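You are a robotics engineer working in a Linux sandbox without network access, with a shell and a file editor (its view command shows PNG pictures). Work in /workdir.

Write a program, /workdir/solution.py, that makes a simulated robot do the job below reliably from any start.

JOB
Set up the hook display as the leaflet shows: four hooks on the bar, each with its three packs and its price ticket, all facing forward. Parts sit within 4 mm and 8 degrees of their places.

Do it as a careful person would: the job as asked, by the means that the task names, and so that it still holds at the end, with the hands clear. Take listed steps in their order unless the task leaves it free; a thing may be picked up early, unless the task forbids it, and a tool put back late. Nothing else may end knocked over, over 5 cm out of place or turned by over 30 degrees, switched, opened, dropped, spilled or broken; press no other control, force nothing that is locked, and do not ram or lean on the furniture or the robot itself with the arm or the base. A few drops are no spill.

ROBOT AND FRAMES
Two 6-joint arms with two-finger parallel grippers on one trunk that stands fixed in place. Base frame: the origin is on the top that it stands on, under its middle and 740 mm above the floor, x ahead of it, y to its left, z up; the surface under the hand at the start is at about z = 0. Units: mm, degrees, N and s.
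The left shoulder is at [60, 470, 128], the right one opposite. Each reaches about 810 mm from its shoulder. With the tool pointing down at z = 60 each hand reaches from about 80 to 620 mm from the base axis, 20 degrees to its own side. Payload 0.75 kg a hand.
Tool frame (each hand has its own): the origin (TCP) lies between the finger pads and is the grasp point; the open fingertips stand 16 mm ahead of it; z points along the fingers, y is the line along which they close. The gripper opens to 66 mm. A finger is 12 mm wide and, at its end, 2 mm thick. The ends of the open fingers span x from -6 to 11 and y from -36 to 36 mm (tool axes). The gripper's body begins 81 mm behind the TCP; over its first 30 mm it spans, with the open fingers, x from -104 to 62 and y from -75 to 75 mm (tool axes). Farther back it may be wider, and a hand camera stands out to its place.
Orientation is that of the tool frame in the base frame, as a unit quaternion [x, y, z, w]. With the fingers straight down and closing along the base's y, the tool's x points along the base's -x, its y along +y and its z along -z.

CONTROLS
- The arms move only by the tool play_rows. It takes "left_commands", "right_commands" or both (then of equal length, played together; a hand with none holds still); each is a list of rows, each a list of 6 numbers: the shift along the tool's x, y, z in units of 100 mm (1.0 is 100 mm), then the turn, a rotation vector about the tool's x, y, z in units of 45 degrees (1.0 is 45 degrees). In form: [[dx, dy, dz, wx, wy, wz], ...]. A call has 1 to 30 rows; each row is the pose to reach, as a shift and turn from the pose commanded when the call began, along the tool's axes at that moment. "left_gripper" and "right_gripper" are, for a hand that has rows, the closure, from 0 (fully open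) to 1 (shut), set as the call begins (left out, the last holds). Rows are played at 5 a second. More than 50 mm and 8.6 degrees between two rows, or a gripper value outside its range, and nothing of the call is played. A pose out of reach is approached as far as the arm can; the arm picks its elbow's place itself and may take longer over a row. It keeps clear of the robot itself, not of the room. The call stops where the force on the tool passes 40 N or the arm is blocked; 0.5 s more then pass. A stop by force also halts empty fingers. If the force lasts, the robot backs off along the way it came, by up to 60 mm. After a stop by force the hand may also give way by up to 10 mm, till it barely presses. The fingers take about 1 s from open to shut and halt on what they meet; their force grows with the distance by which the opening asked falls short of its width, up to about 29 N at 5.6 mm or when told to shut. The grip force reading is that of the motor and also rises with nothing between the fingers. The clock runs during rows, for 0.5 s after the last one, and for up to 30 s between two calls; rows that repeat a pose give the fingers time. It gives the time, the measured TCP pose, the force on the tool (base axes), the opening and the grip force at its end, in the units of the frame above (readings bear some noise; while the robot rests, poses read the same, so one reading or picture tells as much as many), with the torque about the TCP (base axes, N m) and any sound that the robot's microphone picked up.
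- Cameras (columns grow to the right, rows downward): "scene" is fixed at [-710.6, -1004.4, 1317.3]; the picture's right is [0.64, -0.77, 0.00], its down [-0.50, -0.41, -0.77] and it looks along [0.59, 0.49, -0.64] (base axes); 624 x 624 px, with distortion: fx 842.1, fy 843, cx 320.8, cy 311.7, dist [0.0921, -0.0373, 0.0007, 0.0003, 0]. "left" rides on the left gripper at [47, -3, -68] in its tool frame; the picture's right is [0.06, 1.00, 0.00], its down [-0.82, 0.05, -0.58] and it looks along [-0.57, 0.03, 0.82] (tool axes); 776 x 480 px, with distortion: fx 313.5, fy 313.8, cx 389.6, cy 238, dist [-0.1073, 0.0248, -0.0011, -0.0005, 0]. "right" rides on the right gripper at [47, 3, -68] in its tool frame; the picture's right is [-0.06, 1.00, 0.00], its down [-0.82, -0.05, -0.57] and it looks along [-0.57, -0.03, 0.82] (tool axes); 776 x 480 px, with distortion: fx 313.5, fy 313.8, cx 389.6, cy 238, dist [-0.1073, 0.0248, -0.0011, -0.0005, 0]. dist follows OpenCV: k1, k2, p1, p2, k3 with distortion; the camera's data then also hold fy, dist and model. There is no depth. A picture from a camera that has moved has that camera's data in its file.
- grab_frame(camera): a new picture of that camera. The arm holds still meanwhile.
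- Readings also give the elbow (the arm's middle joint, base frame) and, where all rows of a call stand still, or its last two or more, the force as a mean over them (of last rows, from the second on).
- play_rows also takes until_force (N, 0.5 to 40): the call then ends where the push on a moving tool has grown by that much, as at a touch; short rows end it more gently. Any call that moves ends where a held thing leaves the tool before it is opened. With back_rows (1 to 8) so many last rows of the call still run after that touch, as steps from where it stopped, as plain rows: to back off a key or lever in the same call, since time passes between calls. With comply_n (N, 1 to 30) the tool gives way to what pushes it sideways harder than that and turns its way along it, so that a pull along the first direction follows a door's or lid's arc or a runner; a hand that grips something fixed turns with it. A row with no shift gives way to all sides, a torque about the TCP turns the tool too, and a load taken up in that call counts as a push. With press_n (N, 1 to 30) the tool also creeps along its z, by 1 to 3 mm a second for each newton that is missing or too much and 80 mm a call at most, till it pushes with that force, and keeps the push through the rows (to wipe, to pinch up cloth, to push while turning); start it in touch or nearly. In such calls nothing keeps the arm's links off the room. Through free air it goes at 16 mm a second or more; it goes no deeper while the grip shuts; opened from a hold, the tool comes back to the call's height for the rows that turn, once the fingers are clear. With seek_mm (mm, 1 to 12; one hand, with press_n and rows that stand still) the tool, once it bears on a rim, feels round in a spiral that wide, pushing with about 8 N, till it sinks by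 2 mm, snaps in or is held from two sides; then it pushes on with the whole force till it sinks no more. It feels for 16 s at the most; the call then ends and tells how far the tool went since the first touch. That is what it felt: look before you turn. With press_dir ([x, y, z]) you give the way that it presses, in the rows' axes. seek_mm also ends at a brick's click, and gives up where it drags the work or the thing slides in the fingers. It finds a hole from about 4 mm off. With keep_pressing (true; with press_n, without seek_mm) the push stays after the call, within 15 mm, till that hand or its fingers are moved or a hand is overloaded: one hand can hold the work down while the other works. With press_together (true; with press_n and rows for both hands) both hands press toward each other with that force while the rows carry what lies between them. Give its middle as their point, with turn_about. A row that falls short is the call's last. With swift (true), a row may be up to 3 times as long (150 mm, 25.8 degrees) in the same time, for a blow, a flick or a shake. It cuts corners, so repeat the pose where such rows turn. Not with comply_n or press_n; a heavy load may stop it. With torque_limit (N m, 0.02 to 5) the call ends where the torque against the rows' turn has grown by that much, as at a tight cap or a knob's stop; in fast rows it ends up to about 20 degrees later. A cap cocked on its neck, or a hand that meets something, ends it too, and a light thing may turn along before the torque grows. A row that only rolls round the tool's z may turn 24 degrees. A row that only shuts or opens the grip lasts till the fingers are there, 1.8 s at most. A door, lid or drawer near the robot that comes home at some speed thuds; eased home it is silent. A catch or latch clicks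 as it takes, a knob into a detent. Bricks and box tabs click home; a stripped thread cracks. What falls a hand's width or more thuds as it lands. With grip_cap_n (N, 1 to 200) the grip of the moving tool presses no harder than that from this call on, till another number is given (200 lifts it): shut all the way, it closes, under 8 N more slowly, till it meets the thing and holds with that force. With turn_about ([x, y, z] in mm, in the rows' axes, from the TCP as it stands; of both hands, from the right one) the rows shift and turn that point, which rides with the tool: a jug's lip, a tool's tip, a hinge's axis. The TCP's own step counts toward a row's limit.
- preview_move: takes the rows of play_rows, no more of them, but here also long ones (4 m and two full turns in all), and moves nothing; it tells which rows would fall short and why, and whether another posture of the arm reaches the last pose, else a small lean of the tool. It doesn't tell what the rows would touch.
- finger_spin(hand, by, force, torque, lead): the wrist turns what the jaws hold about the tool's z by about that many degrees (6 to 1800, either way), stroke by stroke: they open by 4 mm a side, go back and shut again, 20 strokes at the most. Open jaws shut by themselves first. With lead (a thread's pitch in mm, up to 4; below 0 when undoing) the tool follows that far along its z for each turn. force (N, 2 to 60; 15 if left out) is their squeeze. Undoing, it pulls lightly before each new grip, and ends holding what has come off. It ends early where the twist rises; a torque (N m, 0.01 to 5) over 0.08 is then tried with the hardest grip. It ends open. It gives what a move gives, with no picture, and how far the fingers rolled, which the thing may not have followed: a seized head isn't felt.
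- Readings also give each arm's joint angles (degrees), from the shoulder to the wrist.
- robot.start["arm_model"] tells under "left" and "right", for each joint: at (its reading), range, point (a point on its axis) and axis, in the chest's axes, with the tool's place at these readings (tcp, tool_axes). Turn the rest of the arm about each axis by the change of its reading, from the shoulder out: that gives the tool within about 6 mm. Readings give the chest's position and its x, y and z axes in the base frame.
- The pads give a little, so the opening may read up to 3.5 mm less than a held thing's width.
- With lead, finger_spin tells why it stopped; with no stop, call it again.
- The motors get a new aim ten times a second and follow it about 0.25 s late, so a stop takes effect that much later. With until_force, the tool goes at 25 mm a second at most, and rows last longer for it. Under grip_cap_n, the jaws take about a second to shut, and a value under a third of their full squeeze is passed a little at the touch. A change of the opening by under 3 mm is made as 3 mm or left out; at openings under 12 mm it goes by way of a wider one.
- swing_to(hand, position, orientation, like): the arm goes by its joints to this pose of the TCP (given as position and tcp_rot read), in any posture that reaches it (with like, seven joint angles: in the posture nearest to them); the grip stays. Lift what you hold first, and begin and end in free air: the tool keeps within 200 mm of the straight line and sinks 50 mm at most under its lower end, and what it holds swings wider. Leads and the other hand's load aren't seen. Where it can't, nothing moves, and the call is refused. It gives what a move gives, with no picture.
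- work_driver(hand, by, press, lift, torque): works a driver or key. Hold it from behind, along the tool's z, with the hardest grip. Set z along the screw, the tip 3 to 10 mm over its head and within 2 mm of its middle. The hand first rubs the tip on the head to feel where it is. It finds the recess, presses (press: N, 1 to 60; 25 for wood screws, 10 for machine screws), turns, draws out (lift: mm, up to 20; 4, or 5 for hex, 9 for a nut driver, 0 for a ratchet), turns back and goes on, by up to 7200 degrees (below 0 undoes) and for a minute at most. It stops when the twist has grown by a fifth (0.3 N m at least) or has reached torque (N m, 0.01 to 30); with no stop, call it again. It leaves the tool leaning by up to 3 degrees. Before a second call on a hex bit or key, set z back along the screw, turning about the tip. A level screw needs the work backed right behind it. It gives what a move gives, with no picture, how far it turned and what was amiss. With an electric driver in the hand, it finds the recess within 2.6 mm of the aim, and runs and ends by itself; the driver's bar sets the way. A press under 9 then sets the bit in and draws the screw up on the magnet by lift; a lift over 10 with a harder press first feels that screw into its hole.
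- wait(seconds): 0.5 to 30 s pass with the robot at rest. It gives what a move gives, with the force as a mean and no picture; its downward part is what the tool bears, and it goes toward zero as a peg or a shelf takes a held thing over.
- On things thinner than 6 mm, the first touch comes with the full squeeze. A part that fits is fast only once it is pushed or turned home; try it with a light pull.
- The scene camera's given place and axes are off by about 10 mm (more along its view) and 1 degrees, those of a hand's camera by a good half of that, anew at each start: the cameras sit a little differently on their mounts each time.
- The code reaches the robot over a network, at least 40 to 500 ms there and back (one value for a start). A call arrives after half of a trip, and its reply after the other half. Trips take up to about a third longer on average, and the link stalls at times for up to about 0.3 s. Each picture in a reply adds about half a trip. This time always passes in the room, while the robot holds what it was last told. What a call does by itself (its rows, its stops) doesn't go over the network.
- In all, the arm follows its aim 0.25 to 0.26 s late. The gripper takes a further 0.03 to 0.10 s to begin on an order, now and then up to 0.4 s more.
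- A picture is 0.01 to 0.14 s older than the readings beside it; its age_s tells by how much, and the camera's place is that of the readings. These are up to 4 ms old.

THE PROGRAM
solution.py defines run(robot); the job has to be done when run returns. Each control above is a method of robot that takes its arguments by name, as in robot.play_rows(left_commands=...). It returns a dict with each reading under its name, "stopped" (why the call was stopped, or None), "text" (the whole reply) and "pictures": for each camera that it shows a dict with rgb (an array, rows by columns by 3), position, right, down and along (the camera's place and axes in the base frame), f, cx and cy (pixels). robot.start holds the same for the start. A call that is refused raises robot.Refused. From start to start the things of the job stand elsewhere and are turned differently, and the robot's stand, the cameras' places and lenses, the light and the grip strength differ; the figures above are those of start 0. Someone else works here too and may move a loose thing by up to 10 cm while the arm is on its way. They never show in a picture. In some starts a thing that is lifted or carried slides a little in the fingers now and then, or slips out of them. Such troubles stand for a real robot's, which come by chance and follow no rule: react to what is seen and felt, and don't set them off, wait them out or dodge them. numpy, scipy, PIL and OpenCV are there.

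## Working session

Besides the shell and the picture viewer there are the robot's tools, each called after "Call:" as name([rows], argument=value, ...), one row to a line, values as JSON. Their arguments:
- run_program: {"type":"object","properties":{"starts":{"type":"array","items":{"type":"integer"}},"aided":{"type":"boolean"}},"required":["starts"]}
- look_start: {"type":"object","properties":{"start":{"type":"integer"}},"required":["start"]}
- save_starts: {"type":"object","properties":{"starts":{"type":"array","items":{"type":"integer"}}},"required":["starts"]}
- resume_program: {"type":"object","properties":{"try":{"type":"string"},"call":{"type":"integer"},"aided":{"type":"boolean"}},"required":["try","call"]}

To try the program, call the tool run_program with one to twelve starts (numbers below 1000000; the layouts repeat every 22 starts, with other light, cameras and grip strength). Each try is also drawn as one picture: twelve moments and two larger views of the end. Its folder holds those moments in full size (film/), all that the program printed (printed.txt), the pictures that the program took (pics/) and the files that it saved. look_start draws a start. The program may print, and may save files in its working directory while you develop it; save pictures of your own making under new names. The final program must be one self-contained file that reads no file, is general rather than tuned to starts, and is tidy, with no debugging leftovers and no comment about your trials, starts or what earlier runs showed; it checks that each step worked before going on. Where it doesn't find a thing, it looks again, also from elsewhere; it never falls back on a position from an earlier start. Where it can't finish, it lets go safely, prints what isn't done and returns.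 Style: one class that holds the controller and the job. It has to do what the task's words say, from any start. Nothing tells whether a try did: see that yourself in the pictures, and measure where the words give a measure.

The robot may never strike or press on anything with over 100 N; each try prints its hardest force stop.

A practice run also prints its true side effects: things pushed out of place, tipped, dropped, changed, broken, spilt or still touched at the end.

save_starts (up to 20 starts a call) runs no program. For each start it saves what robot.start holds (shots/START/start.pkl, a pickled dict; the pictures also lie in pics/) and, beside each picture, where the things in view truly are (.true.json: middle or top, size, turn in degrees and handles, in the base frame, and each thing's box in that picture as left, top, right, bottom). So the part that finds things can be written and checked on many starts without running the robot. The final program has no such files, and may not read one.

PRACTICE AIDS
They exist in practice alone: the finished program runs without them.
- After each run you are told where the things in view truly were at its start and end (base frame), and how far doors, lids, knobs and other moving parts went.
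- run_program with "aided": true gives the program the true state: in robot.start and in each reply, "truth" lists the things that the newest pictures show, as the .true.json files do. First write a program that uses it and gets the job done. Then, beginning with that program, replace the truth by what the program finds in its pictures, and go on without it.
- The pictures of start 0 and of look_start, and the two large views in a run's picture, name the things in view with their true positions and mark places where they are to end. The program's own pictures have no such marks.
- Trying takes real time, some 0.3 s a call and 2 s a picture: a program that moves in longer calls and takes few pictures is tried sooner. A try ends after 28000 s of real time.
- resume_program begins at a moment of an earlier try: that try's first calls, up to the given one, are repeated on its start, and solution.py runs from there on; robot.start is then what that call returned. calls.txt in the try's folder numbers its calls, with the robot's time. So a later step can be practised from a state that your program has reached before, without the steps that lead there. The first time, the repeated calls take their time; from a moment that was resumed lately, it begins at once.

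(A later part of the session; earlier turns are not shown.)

```bash
cd /workdir && ls && wc -l src/*.py dev/*.py && cat src/a_geometry.py src/b_arm.py
```

```text
__pycache__
core.py
crop.py
dev
old
pics
runs
shots
solution.py
src
src_v1
start0
tmp
   269 src/a_geometry.py
   176 src/b_arm.py
   302 src/b_things.py
   374 src/c_vision.py
   340 src/d_bench.py
   181 src/e_plan.py
   604 src/f_job.py
    33 dev/an1.py
    41 dev/an2.py
    11 dev/an3.py
    15 dev/an4.py
    22 dev/an5.py
    63 dev/cal.py
     4 dev/cmp.py
    19 dev/col.py
   119 dev/devjob.py
    42 dev/dry.py
    47 dev/fing.py
    13 dev/hand.py
    17 dev/hand2.py
    16 dev/hand3.py
     7 dev/hand4.py
    29 dev/hard.py
    22 dev/hookfit.py
    41 dev/lib.py
     9 dev/mont.py
    24 dev/off1.py
    12 dev/opt.py
    27 dev/opt2.py
    14 dev/plot.py
     5 dev/plotall.py
    27 dev/rect.py
    51 dev/replay.py
    16 dev/see.py
    51 dev/shapes.py
    34 dev/st.py
    16 dev/st2.py
    39 dev/st3.py
     3 dev/sub.py
    22 dev/tick.py
    27 dev/why.py
  3184 total
"""Sets up the hook display: four hooks on the bar, three packs on each, and the price tickets.

Units are mm, degrees and N. A pose is a 4 x 4 matrix. The frame of every part is the one it has
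on the finished display: x away from the robot, y to the left, z up.
"""
import collections
import copy
import functools
import itertools
import math

import cv2
import numpy as np
from scipy.sparse.csgraph import dijkstra
from scipy.spatial.transform import Rotation

X, Y, Z = np.eye(3)
JOINT_AXES = np.array([Z, Y, Y, Z, Y, Z])


# ---------------------------------------------------------------------------------------- poses

def unit(v):
    return v / (np.linalg.norm(v, axis=-1, keepdims=True) + 1e-12)


def turn(vector):
    """Rotation matrix of a rotation vector in degrees."""
    return cv2.Rodrigues(np.radians(np.asarray(vector, float)))[0]


def turn_of(matrix):
    """Rotation vector of a rotation matrix, in degrees."""
    return Rotation.from_matrix(matrix[:3, :3]).as_rotvec(degrees=True)


def pose(place=(0, 0, 0), rotation=None):
    out = np.eye(4)
    out[:3, 3] = place
    if rotation is not None:
        out[:3, :3] = rotation
    return out


def inverse(p):
    return pose(-p[:3, :3].T @ p[:3, 3], p[:3, :3].T)


def apply(p, points):
    return np.asarray(points, float) @ p[:3, :3].T + p[:3, 3]


def shifted(p, by):
    return pose(p[:3, 3] + by, p[:3, :3])


def nudged(p, step, pivot):
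    """The pose shifted by step[:3] and turned by step[3:] about a pivot, all in outer axes."""
    rotation = turn(step[3:])
    return pose(rotation @ (p[:3, 3] - pivot) + pivot + step[:3], rotation @ p[:3, :3])


def difference(a, b, point=(0, 0, 0)):
    """Shift of a point that rides on the pose, and turn, that lead from b to a."""
    return np.r_[apply(a, point) - apply(b, point), turn_of(a[:3, :3] @ b[:3, :3].T)]


def between(a, b, share):
    step = difference(b, a) * share
    return nudged(a, step, a[:3, 3])


def stepped(poses, spacing):
    """Poses along the straight lines through some poses, no farther apart than the spacing."""
    out = [poses[0]]
    for a, b in zip(poses, poses[1:]):
        count = int(np.linalg.norm(difference(b, a) * [1, 1, 1, 3, 3, 3]) / spacing) + 1
        out += [between(a, b, (k + 1) / count) for k in range(count)]
    return out


def angle(u, v):
    return np.degrees(np.arccos(np.clip(np.dot(unit(u), unit(v)), -1, 1)))


def wrap(degrees):
    return (degrees + 180) % 360 - 180


def bearing(v):
    return np.degrees(np.arctan2(v[1], v[0]))


def pointing(heading, tilt=0.0):
    """Tool axes with the camera looking toward a heading and the fingers leaning that way."""
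    return turn(Z * heading) @ turn(Y * -tilt) @ np.diag([-1.0, 1.0, -1.0])


# --------------------------------------------------------------------------------------- shapes

class Solid:
    """A convex solid between two polygons whose corners match."""

    def __init__(self, lower, upper, rounded=False):
        lower, upper = np.array(lower, float), np.array(upper, float)
        n = len(lower)
        self.corners = np.vstack([lower, upper])
        self.faces = [lower, upper] + [self.corners[[i, (i + 1) % n, (i + 1) % n + n, i + n]]
                                       for i in range(n)]
        planes = []
        for face in self.faces:
            normal = unit(np.cross(face, np.roll(face, -1, 0)).sum(0))
            normal *= np.sign(normal @ (face.mean(0) - self.corners.mean(0)))
            planes.append(np.r_[normal, -(face @ normal).max()])
        self.planes = np.array(planes)
        self.edges = []
        for i in range(n):
            j = (i + 1) % n
            self.edges += [(i, j, 0, 2 + i, False), (i + n, j + n, 1, 2 + i, False),
                           (j, j + n, 2 + i, 2 + j, rounded)]


def prism(outline, axis, low, high):
    """A polygon, given in the two other axes, drawn out along one axis."""
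    outline = np.array(outline, float)
    return Solid(np.insert(outline, axis, low, 1), np.insert(outline, axis, high, 1))


def block(x, y, z):
    return prism([(x[0], y[0]), (x[1], y[0]), (x[1], y[1]), (x[0], y[1])], 2, *z)


def rod(start, end, radius):
    start, end = np.array(start, float), np.array(end, float)
    along = unit(end - start)
    across = unit(np.cross(along, Y if abs(along[1]) < 0.9 else X))
    angles = (np.arange(12) + 0.5) * np.pi / 6
    ring = radius * (np.outer(np.cos(angles), across)
                     + np.outer(np.sin(angles), np.cross(along, across)))
    return Solid(start + ring, end + ring, rounded=True)


class Shape:
    """A union of solids, with points sampled along the edges that a camera can see."""

    def __init__(self, solids, spacing=1.0):
        self.solids, self.spacing = solids, spacing
        self.corners = np.vstack([s.corners for s in solids])
        self.low, self.high = self.corners.min(0), self.corners.max(0)
        self.middle = (self.low + self.high) / 2
        self.radius = np.linalg.norm(self.high - self.middle)
        most = max(len(s.planes) for s in solids)
        self.planes = np.array([np.vstack([s.planes] + [s.planes[:1]] * (most - len(s.planes)))
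                                for s in solids], np.float32)
        rows = []
        for solid in solids:
            for i, j, one, other, rounded in solid.edges:
                a, b = solid.corners[i], solid.corners[j]
                n = int(np.linalg.norm(b - a) / spacing + 0.63)
                if n:
                    fixed = np.r_[unit(b - a), solid.planes[one, :3], solid.planes[other, :3], rounded]
                    rows.append(np.c_[a + np.outer((np.arange(n) + 0.5) / n, b - a),
                                      np.tile(fixed, (n, 1))])
        rows = np.vstack(rows)
        self.points, self.along = rows[:, :3], rows[:, 3:6]
        self.sides, self.rounded = rows[:, 6:12].reshape(-1, 2, 3), rows[:, 12] > 0
        self.rank = np.arange(len(rows)) * 0.6180339887 % 1
        filled = np.zeros(len(rows))
        across = np.cross(self.along, self.sides[:, 0])
        for a in (np.arange(24) + 0.5) * np.pi / 12:
            filled += self.distance(self.points + 0.1 * (np.cos(a) * self.sides[:, 0]
                                                         + np.sin(a) * across)) < 0
        self.real = np.where(self.rounded, filled < 13, (filled != 12) & (filled < 24))
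        self.probes = np.vstack([self.corners, self.points[self.real & (self.rank * 4 < spacing)]])

    def skin(self, count):
        """About so many points spread over the surface, and their normals."""
        triangles = [(face[0], a - face[0], b - face[0], plane[:3]) for solid in self.solids
                     for face, plane in zip(solid.faces, solid.planes) for a, b in zip(face[1:], face[2:])]
        corner, u, v, normals = np.array(triangles).transpose(1, 0, 2)
        areas = np.cumsum(np.linalg.norm(np.cross(u, v), axis=1))
        k = np.searchsorted(areas, (np.arange(count) + 0.5) / count * areas[-1])
        shares = np.outer(np.arange(count), [0.7548777, 0.5698403]) % 1
        shares = np.where(shares.sum(1, keepdims=True) > 1, 1 - shares, shares)
        points = corner[k] + u[k] * shares[:, :1] + v[k] * shares[:, 1:]
        outside = self.distance(points + 0.2 * normals[k]) > 0
        return points[outside], normals[k][outside]

    def distance(self, points):
        """A lower bound of the distance from the shape; below zero inside it."""
        points = np.asarray(points, np.float32)
        return (self.planes[:, :, :3] @ points.T + self.planes[:, :, 3:]).max(1).min(0)

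    def hides(self, eye, points, margin):
        """Which points lie behind the shape, grown by a margin, as seen from the eye."""
        start = (self.planes[:, :, :3] @ eye.astype(np.float32) + self.planes[:, :, 3] - margin)[:, :, None]
        rate = self.planes[:, :, :3] @ (points - eye).astype(np.float32).T
        with np.errstate(divide='ignore', invalid='ignore'):
            at = -start / rate
        enter = np.where(rate < 0, at, 0).max(1)
        leave = np.where(rate >= 0, at, 1).min(1)
        return (np.maximum(enter, 0) < np.minimum(leave, 1)).any(0)


def gap(a, at_a, b, at_b, enough):
    """A lower bound of the distance between two placed shapes, or enough if it is more."""
    relative = inverse(at_b) @ at_a
    for probes, shape in ((apply(relative, a.probes), b), (apply(inverse(relative), b.probes), a)):
        reach = max(enough, 0)
        near = ((probes > shape.low - reach) & (probes < shape.high + reach)).all(1)
        if near.any():
            enough = min(enough, float(shape.distance(probes[near]).min()))
    return enough


def grounded(shape, rotation):
    """The pose of a shape, so turned, that touches the table."""
    return pose(Z * -(shape.corners @ rotation[2]).min(), rotation)


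def lowest(placed):
    """The height of the lowest corner of some (shape, pose) pairs."""
    return min((shape.corners @ at[2, :3]).min() + at[2, 3] for shape, at in placed)


class Body:
    """A shape at a pose. With a spread (mm and degrees, base axes) a fit may move it."""

    def __init__(self, shape, at):
        self.shape, self.pose = shape, at
        self.pivot = shape.middle
        self.anchor, self.spread = at, None

    @property
    def middle(self):
        return apply(self.pose, self.shape.middle)

    def loosen(self, spread, anchor=None):
        self.anchor = self.pose if anchor is None else anchor
        self.spread = np.array(spread, float)
        return self


class Room:
    """The table and some bodies on it, as things to keep clear of."""

    def __init__(self, bodies):
        self.bodies = [(body.shape, body.pose, body) for body in bodies]
        corners = [apply(body.pose, body.shape.corners) for body in bodies]
        self.low = np.reshape([c.min(0) for c in corners], (-1, 3))
        self.high = np.reshape([c.max(0) for c in corners], (-1, 3))

    def gaps(self, placed, enough):
        """Yields (distance, body) for all that is nearer than enough; None stands for the table."""
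        for shape, at in placed:
            corners = apply(at, shape.corners)
            low, high = corners.min(0), corners.max(0)
            if low[2] < enough:
                yield low[2], None
            for k in np.flatnonzero(((low - enough < self.high) & (high + enough > self.low)).all(1)):
                distance = gap(shape, at, *self.bodies[k][:2], enough)
                if distance < enough:
                    yield distance, self.bodies[k][2]

    def clearance(self, placed, enough):
        return min((distance for distance, _ in self.gaps(placed, enough)), default=enough)

    def clear(self, placed, needed):
        return next(self.gaps(placed, needed), None) is None


# ----------------------------------------------------------------------------------------- arms

class Estimate:
    """Unknown numbers that are learnt from linear measurements (a Kalman filter)."""

    def __init__(self, value, spread):
        self.value, self.doubt = np.array(value, float), np.diag(np.square(spread, dtype=float))

    def learn(self, slopes, measured, noise):
        gain = np.linalg.solve(slopes @ self.doubt @ slopes.T + noise, slopes @ self.doubt).T
        self.value = self.value + gain @ (measured - slopes @ self.value)
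        self.doubt = self.doubt - gain @ slopes @ self.doubt


def camera_pose(picture):
    """The pose of a hand's camera, turned so that its picture is upright."""
    axes = np.array([picture['right'], picture['down'], picture['along']]).T * [-1, -1, 1]
    return pose(picture['position'], Rotation.from_matrix(axes).as_matrix())


class Arm:
    """What is known of one arm: kinematics, errors of its readings, friction, camera and load.

    Its joints are waist, shoulder, elbow, forearm roll, wrist pitch and wrist roll.
    """

    def __init__(self, name, start):
        model = start['arm_model'][name]
        chest = np.array(start['chest position'])
        self.name = name
        self.shoulder, elbow, wrist = np.array(model['point'])[[1, 3, 5]] + chest
        self.side = np.sign(self.shoulder[1])
        self.upper, self.fore = np.linalg.norm(elbow - self.shoulder), np.linalg.norm(wrist - elbow)
        self.hand = np.linalg.norm(model['tcp'] + chest - wrist)
        self.note(start)
        crook = self.angles[1] - model['at'][1]
        self.limits = (np.array(model['range'], float)[[0, 1, 3, 4, 5, 6]] + [11, -11]
                       + np.array([0, crook, -crook, 0, 0, 0])[:, None])
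        self.limits[1, 1] += 8
        self.limits[2, 0], self.limits[4, 0] = 9, 14
        self.errors = Estimate(np.zeros(21), [1, 1, 1.5, 3, 3, 3, 0.5, 0.5, 0.5,
                                              3, 3, 3, 0.6, 0.6, 0.6, 7, 7, 3, 0.3, 0.3, 0.3])
        self.residue = np.zeros(6), np.zeros(6)
        self.lag = Estimate(np.r_[np.zeros(6), 0, 1, 0.5, 0.5, 0.2, 0, 0.28, 0.18, 0.4, 0.1, 0.1, 0.27,
                                  0, 0.44, 0, 0.1, 0, 0, np.zeros(6)],
                            np.repeat([0.15, 0.2, 0.08, 0.05, 0], 6))
        self.lose_aim()
        self.stated_mount = inverse(self.read) @ camera_pose(start['pictures'][name])
        self.mount = self.stated_mount
        self.parked = self.joints(pose((260, self.side * 480, 330), pointing(0, 10)))
        self.view = None  # its latest picture
        self.load, self.grip = None, None  # the part that it holds, and how

    def note(self, reply):
        self.read = pose(reply[self.name + '_position'],
                         Rotation.from_quat(reply[self.name + '_tcp_rot']).as_matrix())
        self.width = reply[self.name + '_gripper_width']

    def joints(self, tool):
        """Joint angles with the elbow up and the wrist bent down; out of reach, a straight arm."""
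        wrist = tool[:3, 3] - tool[:3, 2] * self.hand - self.shoulder
        cosine = (wrist @ wrist - self.upper ** 2 - self.fore ** 2) / (2 * self.upper * self.fore)
        bend = math.acos(min(max(cosine, -1), 1))
        waist = math.atan2(wrist[1], wrist[0])
        lean = (math.atan2(math.hypot(wrist[0], wrist[1]), wrist[2])
                - math.atan2(self.fore * math.sin(bend), self.upper + self.fore * math.cos(bend)))
        cw, sw, cp, sp = math.cos(waist), math.sin(waist), math.cos(lean + bend), math.sin(lean + bend)
        local = np.array([[cp * cw, cp * sw, -sp], [-sw, cw, 0], [sp * cw, sp * sw, cp]]) @ tool[:3, :3]
        return np.degrees([waist, lean, bend, math.atan2(local[1, 2], local[0, 2]),
                           math.acos(min(max(local[2, 2], -1), 1)), math.atan2(local[2, 1], -local[2, 0])])

    def frames(self, joints):
        """The pose of each link, at its near end, and that of the tool."""
        frames, at = [], pose(self.shoulder)
        for axis, by, length in zip(JOINT_AXES, joints, (0, self.upper, self.fore, 0, self.hand, 0)):
            frames.append(at @ pose(rotation=turn(axis * by)))
            at = shifted(frames[-1], frames[-1][:3, 2] * length)
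        return np.array(frames)

    def slack(self, joints):
        """Degrees to the nearest end of a joint's range."""
        return min((joints - self.limits[:, 0]).min(), (self.limits[:, 1] - joints).min())

    def levers(self, joints):
        """How the tool moves for a degree of each joint, and a measure of each joint's load."""
        frames = self.frames(joints)
        points, axes = frames[:, :3, 3], np.einsum('kij,kj->ki', frames[:, :3, :3], JOINT_AXES)
        masses = np.array([(points[1] + points[2]) / 2, (points[2] + points[4]) / 2, (points[4] + points[5]) / 2])
        carried = np.array([[1, 1, 1], [1, 1, 1], [0, 1, 1], [0, 0, 1], [0, 0, 1], [0, 0, 0]])
        moments = np.cross(carried @ masses - carried.sum(1)[:, None] * points, -Z)
        return (np.vstack([np.radians(np.cross(axes, points[5] - points)).T, axes.T]),
                (moments * axes).sum(1) / [800, 800, 400, 100, 100, 100])

    def error_slopes(self, read):
        """How joint offsets, sag, and offsets of tool and base would move the tool."""
        levers, loads = self.levers(self.joints(read))
        swing = np.vstack([np.radians(np.cross(np.eye(3), read[:3, 3] - self.shoulder)).T, np.eye(3)])
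        return np.hstack([levers, (levers * loads)[:, [1, 2, 4]], np.kron(np.eye(2), read[:3, :3]),
                          np.eye(6)[:, :3], swing])

    def error(self, read):
        joints, rest = self.residue
        fading = np.exp(-np.sum((self.joints(read) - joints) ** 2) / (2 * 35 ** 2))
        return self.error_slopes(read) @ self.errors.value + rest * fading

    def truly(self, read):
        return nudged(read, self.error(read), read[:3, 3])

    def reading_for(self, tool):
        read = tool
        for _ in range(3):
            read = nudged(tool, -self.error(read), tool[:3, 3])
        return read

    @property
    def tool(self):
        return self.truly(self.read)

    @property
    def angles(self):
        return self.joints(self.read)

    def calibrate(self, tool, doubt):
        """Learns from the tool's true pose, as a picture showed it."""
        slopes, measured = self.error_slopes(self.read), difference(tool, self.read)
        self.errors.learn(slopes, measured, 4 * doubt + np.diag([0.8] * 3 + [0.15] * 3) ** 2)
        self.residue = self.angles, measured - slopes @ self.errors.value

    def lag_slopes(self, joints, ways):
        """Terms of the angle between each joint and its command after a move these ways: offset,
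        sag, friction, friction under load, and the error of the commanded pose as tracked here."""
        levers, loads = self.levers(joints)
        away = self.frames(joints)[5, :3, 3] - self.aim_pivot
        swing = np.vstack([np.radians(np.cross(np.eye(3), away)).T, np.eye(3)])
        return np.hstack([np.diag(term) for term in (np.ones(6), loads, -ways, -ways * abs(loads))]
                         + [np.linalg.lstsq(levers, np.c_[np.eye(6)[:, :3], swing], rcond=0.02)[0]])

    def command(self, joints, ways):
        """The pose to command so that the joints, in spite of sag and friction, get there."""
        return self.frames(joints - self.lag_slopes(joints, ways) @ self.lag.value)[5]

    def learn_lag(self, ways):
        joints, moved = self.angles, ways != 0
        slopes, lag = self.lag_slopes(joints, ways), joints - self.joints(self.aim)
        surprise = lag - slopes @ self.lag.value
        self.lag.doubt[:6, :6] += np.eye(6) * 0.02 ** 2
        self.lag.learn(slopes, lag, np.diag(np.where(moved, 0.18, 0.8) ** 2 * (1 + (surprise / 0.6) ** 2)))
        self.aim = nudged(self.aim, self.lag.value[-6:], self.aim_pivot)
        self.lag.value[-6:] = 0

    def lose_aim(self):
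        """Guesses the commanded pose anew, as at the start or after a call was cut short."""
        self.aim_pivot = self.read[:3, 3]
        self.lag.doubt[-6:], self.lag.doubt[:, -6:] = 0, 0
        self.lag.doubt[-6:, -6:] = np.diag([4, 4, 5, 0.7, 0.7, 0.5]) ** 2
        self.aim = self.command(self.angles, np.zeros(6))

    def reach(self, tool, slack=-1.0):
        """The joint readings that bring the tool truly to a pose, or None."""
        joints = self.joints(self.reading_for(tool))
        return joints if self.slack(joints) >= slack else None

    def links(self, tool, width):
        """The shapes of the fingers and of the hand, then of the four links behind it, with their poses."""
        return hand(tool, width) + list(zip((WRIST, CUFF, FOREARM, UPPER_ARM), self.frames(self.joints(tool))[4:0:-1]))

    def laden(self, joints):
        """The same at some joint readings, with the fingers as they are now, led by the load."""
        tool = self.truly(self.frames(joints)[5])
        load = [(self.load.shape, tool @ inverse(self.grip.tool))] if self.load else []
        return load + self.links(tool, self.width)

    def bodies(self):
        return [Body(*link) for link in self.laden(self.angles)]
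```

```bash
cd /workdir && cat src/b_things.py
```

```text
# --------------------------------------------------------------------------------------- things

COLOURS = ('green', 'blue', 'red', 'yellow')  # from left to right on the leaflet
NOTCHES = (135, 45, -45, -135)  # along the bar, from its middle
PACK_SIZES = {'green': (50, 104), 'blue': (46, 124), 'red': (44, 134), 'yellow': (48, 114)}
HUES = {'green': (83, 23, 0.33), 'blue': (214, 15, 0.23), 'red': (4, 16, 0.33), 'yellow': (44, 10, 0.55)}
PACK_PLACES = (17, 45, 73)  # of each pack's middle, in front of its hook's plate
HALF_TURN = pose(rotation=turn(Z * 180))
BAR_TOP = 205.0
FIRM = 2  # grips that cost less than this are good enough to fit a part
HEADROOM = 150.0  # no loose thing is as tall as this
HANG = 21.3  # from the middle of the prong down to the carton that hangs on it
PLATE = 8.2  # from the middle of a hook's head to its front
PRONG = np.array([(-PLATE, 0, -17.2), (-96.7, 0, -14.3), (-108.3, 0, -9.6)])  # root, bend and tip


def on_prong(ahead):
    """The middle of the prong, so far in front of the plate."""
    return PRONG[0] + unit(PRONG[1] - PRONG[0]) * ahead


def stand_shape():
    """Origin: on the table under the middle of the bar."""
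    top = BAR_TOP
    solids = [prism([(-5, 173), (5, 173), (5, top - 3), (2.5, top), (-2.5, top), (-5, top - 3)], 1, -190.5, 190.5),
              block((13, 18), (-190.5, 190.5), (2.5, 182.4))]
    for s in (1, -1):
        solids += [block((-9.7, 20), (s * 190.5, s * 205.5), (2.5, 208.1)),
                   block((-135.5, 35.4), (s * 183, s * 213.6), (0, 2.5))]
        solids += [prism([(y + s * 16.9, top), (y + s * 24, top), (y + s * 21.5, top + 4.9),
                          (y + s * 19.4, top + 4.9)], 0, -5, 5) for y in NOTCHES]
    return Shape(solids, 1.0)


def rail_shape():
    solids = [block((-5, 5), (-120.5, 120.5), (43, 71.8))]
    for s in (1, -1):
        solids += [block((-7.7, 7.7), (s * 120.5, s * 129.6), (2.5, 78)),
                   block((-30.3, 30.3), (s * 112.8, s * 137.1), (0, 2.5))]
    return Shape(solids, 1.5)


def leaflet_shape():
    """Origin: the middle of its lower edge. Only its front is used to find it."""
    shape = Shape([prism([(0, 2), (190, 0), (152, 264)], 1, -215, 215)], 1.5)
    shape.real &= shape.points @ (264, 0, -152) < 1
    return shape


def hook_shape():
    """Origin: the middle of the seat that rests on the bar."""
    wide = (-15, 15)
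    return Shape([block((-PLATE, -5.5), wide, (-30, 0)),
                  prism([(5.5, 0), (PLATE, 0), (PLATE, -16.2), (7.3, -16.2), (5.5, -13.7)], 1, *wide),
                  block((-PLATE, -2), wide, (0, 16)), block((2, PLATE), wide, (0, 16)),
                  block((-2, 2), (10.7, 15), (0, 16)), block((-2, 2), (-15, -10.7), (0, 16)),
                  block((-2, 2), (-10.7, 10.7), (0, 2)),
                  rod(PRONG[0], PRONG[1] - X / 2, 2.5), rod(PRONG[1], PRONG[2], 2.5)], 0.7)


def pack_shape(width, height):
    """Origin: the middle of the carton's top, where the tab with the hole stands."""
    solids = [block((-13, 13), (-width / 2, width / 2), (32.3 - height, 0)), block((-1, 1), (-8, 8), (0, 6))]
    for s in (1, -1):
        solids += [block((-1, 1), (s * 8, s * (width / 2 - 2)), (0, 32.3)),
                   prism([(0, 25), (s * 8, 17), (s * 8, 32.3), (0, 32.3)], 0, -1, 1)]
    return Shape(solids, 0.8)


def ticket_shape():
    """Origin: the middle of the card's lower edge, where the stem begins."""
    return Shape([block((-1.5, 1.5), (-31, 31), (0, 33)), block((-1.5, 1.5), (-10, 10), (-13, 0))], 0.7)


def finger_shape(side):
    """One finger in tool axes, with its pad at y = 0."""
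    rings = np.array([[(-2.5, 0, 16), (7.5, 0, 16), (7.5, 1.5, 16), (-2.5, 1.5, 16)],
                      [(-14.8, 3.4, -18.5), (14.1, 3.8, -18.5), (14.4, 16.9, -18.5), (-14.8, 16.9, -18.5)],
                      [(-28, 6, -54), (28, 5, -54), (28, 26, -54), (-28, 26, -54)],
                      [(-24, 6, -81), (24, 5, -81), (24, 28, -81), (-24, 28, -81)]]) * [1, side, 1]
    shape = Shape([Solid(a, b) for a, b in zip(rings, rings[1:])], 0.5)
    shape.real &= shape.points[:, 2] > -17
    return shape


def fingers(width):
    return [(FINGERS[side], pose(Y * side * width / 2)) for side in (1, -1)]


def hand(tool, width):
    return [(shape, tool @ at) for shape, at in fingers(width)] + [(HAND, tool)]


STAND, HOOK = stand_shape(), hook_shape()
FIXTURES = {  # each with the place, from the stand, near which it is looked for, and how widely
    'rail': (rail_shape(), (50, 385, 0), 6), 'rack': (Shape([block((-50, 50), (-85, 85), (0, 15.7))], 1), (5, -365, 0), 6),
    'leaflet': (leaflet_shape(), (85, -410, 0), 18)}
RACK_SOCKETS = [(x, y, 17) for x in (-28, 28) for y in (-48, 48)]
TABLE = np.array([(-500, -650), (300, 650)])  # its corners, from the stand
DISPLAY = Shape([block((-112, 10), (-162, 162), (60, 225))], 4)  # the space that hooks and packs will fill
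WALL = Shape([block((300, 340), (-900, 900), (0, 700))], 50)
MAST = Shape([rod((-10, 0, 0), (-10, 0, 95), 58), rod((0, 0, 80), (-170, 0, 640), 42)], 6)
SOCKET = Shape([rod((0, 0, 0), (0, 0, 14), 112), rod((0, 0, 0), (0, 0, 170), 74),
                block((-190, 0), (-70, 70), (0, 60))], 6)
FINGERTIP = np.array([2.5, 0, 16])  # its middle, in tool axes
FINGERS = {side: finger_shape(side) for side in (1, -1)}
YOKE = Shape([block((-26, 26), (-77, 77), (-108, -80))], 4)
HAND = Shape(YOKE.solids + [block((-40, 38), (-28, 28), (-100, -81)), block((36, 66), (-15, 15), (-96, -63)),
                            block((-107, -36), (-26, 26), (-146, -96)), block((-41, 22), (-28, 28), (-140, -100))], 4)
SPINE = Shape([block((-3, 3), (-3, 3), (-200, 10))], 4)  # the hand's middle line
WRIST = Shape([block((-41, 19), (-30, 30), (22, 62)), block((-20, 20), (-32, 32), (-26, 22))], 4)
CUFF = Shape([block((-23, 23), (-43, 27), (-113, -42)), block((-22, 22), (-28, 28), (-42, 20))], 4)
FOREARM = Shape([block((-18, 18), (-18, 18), (40, 187)), block((-32, 32), (-42, 42), (-30, 40))], 4)
UPPER_ARM = Shape([rod((0, 0, 140), (0, 0, 320), 42)], 8)


class Grip:
    """A way to hold a part: the tool's pose in the part's frame, and the width between the pads.
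    Fingers that meet the part askew may turn it square as they close, which gives the other pose."""

    def __init__(self, tip, axes, width, cost, skew=(0, 0, 0), hold=None, shares=None):
        self.hold, self.shares = hold, shares  # what it was made from, unless it is a usual one
        self.tool = pose(tip - axes @ FINGERTIP, axes)
        self.other = nudged(self.tool, np.r_[0, 0, 0, skew], tip)
        self.skew, self.cost = np.linalg.norm(skew), cost
        slant = math.radians(min(self.skew, 60))
        self.width = width / math.cos(slant) + 14 * math.tan(slant)
        self.opening = min(self.width + (13 if hold else 22), 66)
        self.least = max(width - 4.5, 0.3 * width)  # below this reading the fingers are empty

    def closed(self, miss, width):
        """The grip as it is once the fingers, which missed their aim a little, have shut to a width."""
        grip = copy.copy(self)
        if width < (self.least + self.width) / 2:
            grip.tool, grip.other = self.other, self.tool
        grip.tool, grip.width = grip.tool @ inverse(pose(miss[:3, 3] * [1, 0, 1], turn(turn_of(miss) * Y))), width
        return grip


def fan(centre, depth, closing, width, cost, angles, straight=-Z):
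    """Grips that close along one axis and come from several directions, the camera either side."""
    grips = []
    for a, side in itertools.product(angles, (1, -1)):
        approach = turn(closing * -a) @ straight
        axes = np.array([np.cross(closing * side, approach), closing * side, approach]).T
        grips.append(Grip(centre + approach * depth, axes, width, cost + 0.2 * (side < 0) + min(abs(a - 10), 90) / 60))
    return grips


class Hold(collections.namedtuple('Hold', 'low high normal width skew')):
    """Two opposite faces, or a rod along x if there is no normal, that fingers can pinch: the box
    where their tips may be, and how far askew they may come."""

    def grip(self, shares, axes):
        closing = axes[:, 1]
        if self.normal is None:
            tip, normal = self.low + (self.high - self.low) * shares[0] + 4 * axes[:, 2], unit(closing * [0, 1, 1])
        else:
            tip, normal = self.low + np.subtract(self.high, self.low) * shares, self.normal * np.sign(closing @ self.normal)
        skew = angle(closing, normal)
        return Grip(tip, axes, self.width, FIRM + 0.5 + skew / 20, unit(np.cross(closing, normal)) * skew, self, shares)


class Kind:
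    """A kind of part: its looks, the ways it rests (upright first) and the ways to hold it."""

    def __init__(self, name, colour, shape, rests, grips, holds, squeeze):
        self.name, self.colour, self.shape, self.holds, self.squeeze = name, colour, shape, holds, squeeze
        self.rests = np.array([grounded(shape, turn(Y * pitch) @ turn(X * roll)) for roll, pitch in rests])
        self.skin, self.normals = shape.skin(500)
        self.printed = np.zeros(len(self.skin), bool)
        real = np.flatnonzero(shape.real)
        self.sample = real[np.argsort(shape.rank[real])[:300 if colour is None else 130]]
        room = Room([Body(shape, pose(Z * 1000))])
        self.grips = [grip for grip in grips if room.clear(hand(shifted(grip.tool, Z * 1000), grip.opening), 4)]

    def __str__(self):
        return ' '.join(filter(None, (self.colour, self.name)))


def hook_kind():
    around = range(-180, 180, 15)
    grips = (fan((0, 0, 12), 5.5, Y, 30, 0, range(-20, 56, 5)) + fan((0, 0, 5), 3, Y, 30, 0.5, around)
             + fan((0, 0, 6), 5, X, 2 * PLATE, 1, around))
    for a in range(0, 360, 30):
        grips += fan(on_prong(30), 6, turn(X * a) @ Y, 5.2, 2.5, (-30, 0, 30), turn(X * a) @ -Z)
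    holds = [Hold((-3, 0, -9), (3, 0, 9), Y, 30, 14), Hold((0, -7, -9), (0, 7, 9), X, 2 * PLATE, 40),
             Hold(on_prong(12), PRONG[1], None, 5.2, 55), Hold(PRONG[1], PRONG[1:].mean(0), None, 5.2, 45)]
    return Kind('hook', None, HOOK, [(0, -8.7), (90, 0), (-90, 0), (0, 0), (180, -13), (0, 48)], grips, holds, 200)


def pack_kind(colour):
    width, height = PACK_SIZES[colour]
    around, half = range(-120, 121, 15), width / 2
    grips = (fan((0, 0, -6), 8, Y, width, 0.3, range(-40, 41, 5)) + fan((0, 0, -16), 6, Y, width, 0, around)
             + fan((0, 0, -14), 8, X, 26, 1, around))
    for side in (1, -1):
        grips += fan((0, side * (half - 9), 26), 7, X, 2, 3, range(-60, 61, 15))
        grips += fan((0, side * (half - 10), -16), 6, X, 26, 1.2, [side * a for a in range(45, 121, 15)])
    holds = [Hold((0, 9 - half, 8), (0, half - 9, 25), X, 2, 52), Hold((-5, 0, 42 - height), (5, 0, -9), Y, width, 12),
             Hold((0, 13 - half, 42 - height), (0, half - 13, -9), X, 26, 25)]
    kind = Kind('pack', colour, pack_shape(width, height), [(0, 0), (0, 90), (90, 0)], grips, holds, 12)
    kind.printed = (abs(kind.normals[:, 0]) > 0.9) & (kind.skin[:, 2] < 0)
    return kind


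def ticket_kind(colour):
    grips = [grip for y in (0, -17, 17) for grip in fan((0, y, 22), 8, X, 3, abs(y) / 40, range(-60, 61, 10))]
    holds = [Hold((0, -24, 6), (0, 24, 27), X, 3, 15)]
    kind = Kind('ticket', colour, ticket_shape(), [(0, 90)], grips, holds, 200)
    kind.printed = (abs(kind.normals[:, 0]) > 0.9) & (kind.skin[:, 2] > 0)
    return kind


HOOKS = hook_kind()
PACKS = {colour: pack_kind(colour) for colour in COLOURS}
TICKETS = {colour: ticket_kind(colour) for colour in COLOURS}
COUNTS = {HOOKS: 4, **{kind: 3 for kind in PACKS.values()}, **{kind: 1 for kind in TICKETS.values()}}


class Part(Body):
    """A hook, pack or ticket."""

    def __init__(self, kind, at):
        super().__init__(kind.shape, at)
        self.kind = kind
        self.slot = None  # its place on the display, once it is there
        self.front = 0.0  # evidence that the printed front is where its pose says
        self.nearest = np.inf  # distance of the picture that its pose comes from
        self.seen = -1  # number of the last picture that showed it
        self.doubt_left = 1.0  # falls as pictures bear it out
        self.reachable = False  # known to stay within reach while the display fills
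        self.grips = []  # those found for where it is now, beyond the usual ones
        self.looks, self.moves, self.searches, self.failures = 0, 0, 0, 0

    def surroundings(self):
        """Some points just off its surface."""
        return apply(self.pose, (self.kind.skin + 2 * self.kind.normals)[::len(self.kind.skin) // 12])

    def leave(self, slot):
        """Notes that it was put down, in a slot or on the table."""
        self.slot, self.nearest, self.reachable, self.grips, self.searches = slot, np.inf, False, [], 0
        self.moves += 1
        if slot:
            slot.part = self

    @property
    def placed(self):
        return self.slot is not None and self.slot.kind is self.kind and self.pose[0, 0] > 0

    @property
    def trusted(self):
        return self.doubt_left < 0.25 or self.looks > 4

    @property
    def unsure(self):
        return not self.trusted or self.kind.colour is not None and self.front < 0.6 and self.looks < 4


class Slot:
    """A place on the display. Those of packs and tickets belong to that of a hook."""

    def __init__(self, kind, place, name, hook=None):
        self.kind, self.name, self.hook = kind, name, hook
        self.place = np.array(place, float)  # for a hook on the table, else on the hook
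        self.part = None
        self.failures = 0

    @property
    def filled(self):
        return self.part is not None and self.part.placed

    @property
    def nominal(self):
        return pose(self.place + (self.hook.place if self.hook else 0))

    def way(self):
        """The poses that a part passes on its way in."""
        if self.hook is None:
            return [pose(self.place + step) for step in ((-24, 0, 25), (-0.5, 0, 22), (0, 0, 0))]
        hook = self.hook.part.pose if self.hook.part else self.hook.nominal
        if self.kind.name == 'ticket':
            return [hook @ pose(self.place + Z * rise) for rise in (28, 15, 0)]
        tip, bend, end = apply(hook, [PRONG[2], PRONG[1], self.place + Z * HANG])
        return [pose(point - Z * below) for point, below in
                ((tip - 20 * X, 13), (tip, 13), (bend, 14), (end, 15), (end, HANG - 0.5))]

    def error(self):
        """Distance and angle of its part from where it belongs."""
        off = difference(self.part.pose, self.nominal, self.kind.shape.middle)
        return np.linalg.norm(off[:3]), np.linalg.norm(off[3:])


def display_slots(origin):
    """All places in the leaflet's steps: hooks, three rounds of packs, tickets."""
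    hooks = [Slot(HOOKS, origin + (0, y, BAR_TOP), f'hook {k + 1}') for k, y in enumerate(NOTCHES)]
    steps = [[Slot(PACKS[colour], on_prong(ahead) - Z * HANG, f'{colour} pack {k + 1}', hook)
              for colour, hook in zip(COLOURS, hooks)] for k, ahead in enumerate(PACK_PLACES)]
    tickets = [Slot(TICKETS[colour], (0, 0, 16), f'{colour} ticket', hook) for colour, hook in zip(COLOURS, hooks)]
    return [hooks] + steps + [tickets]
```

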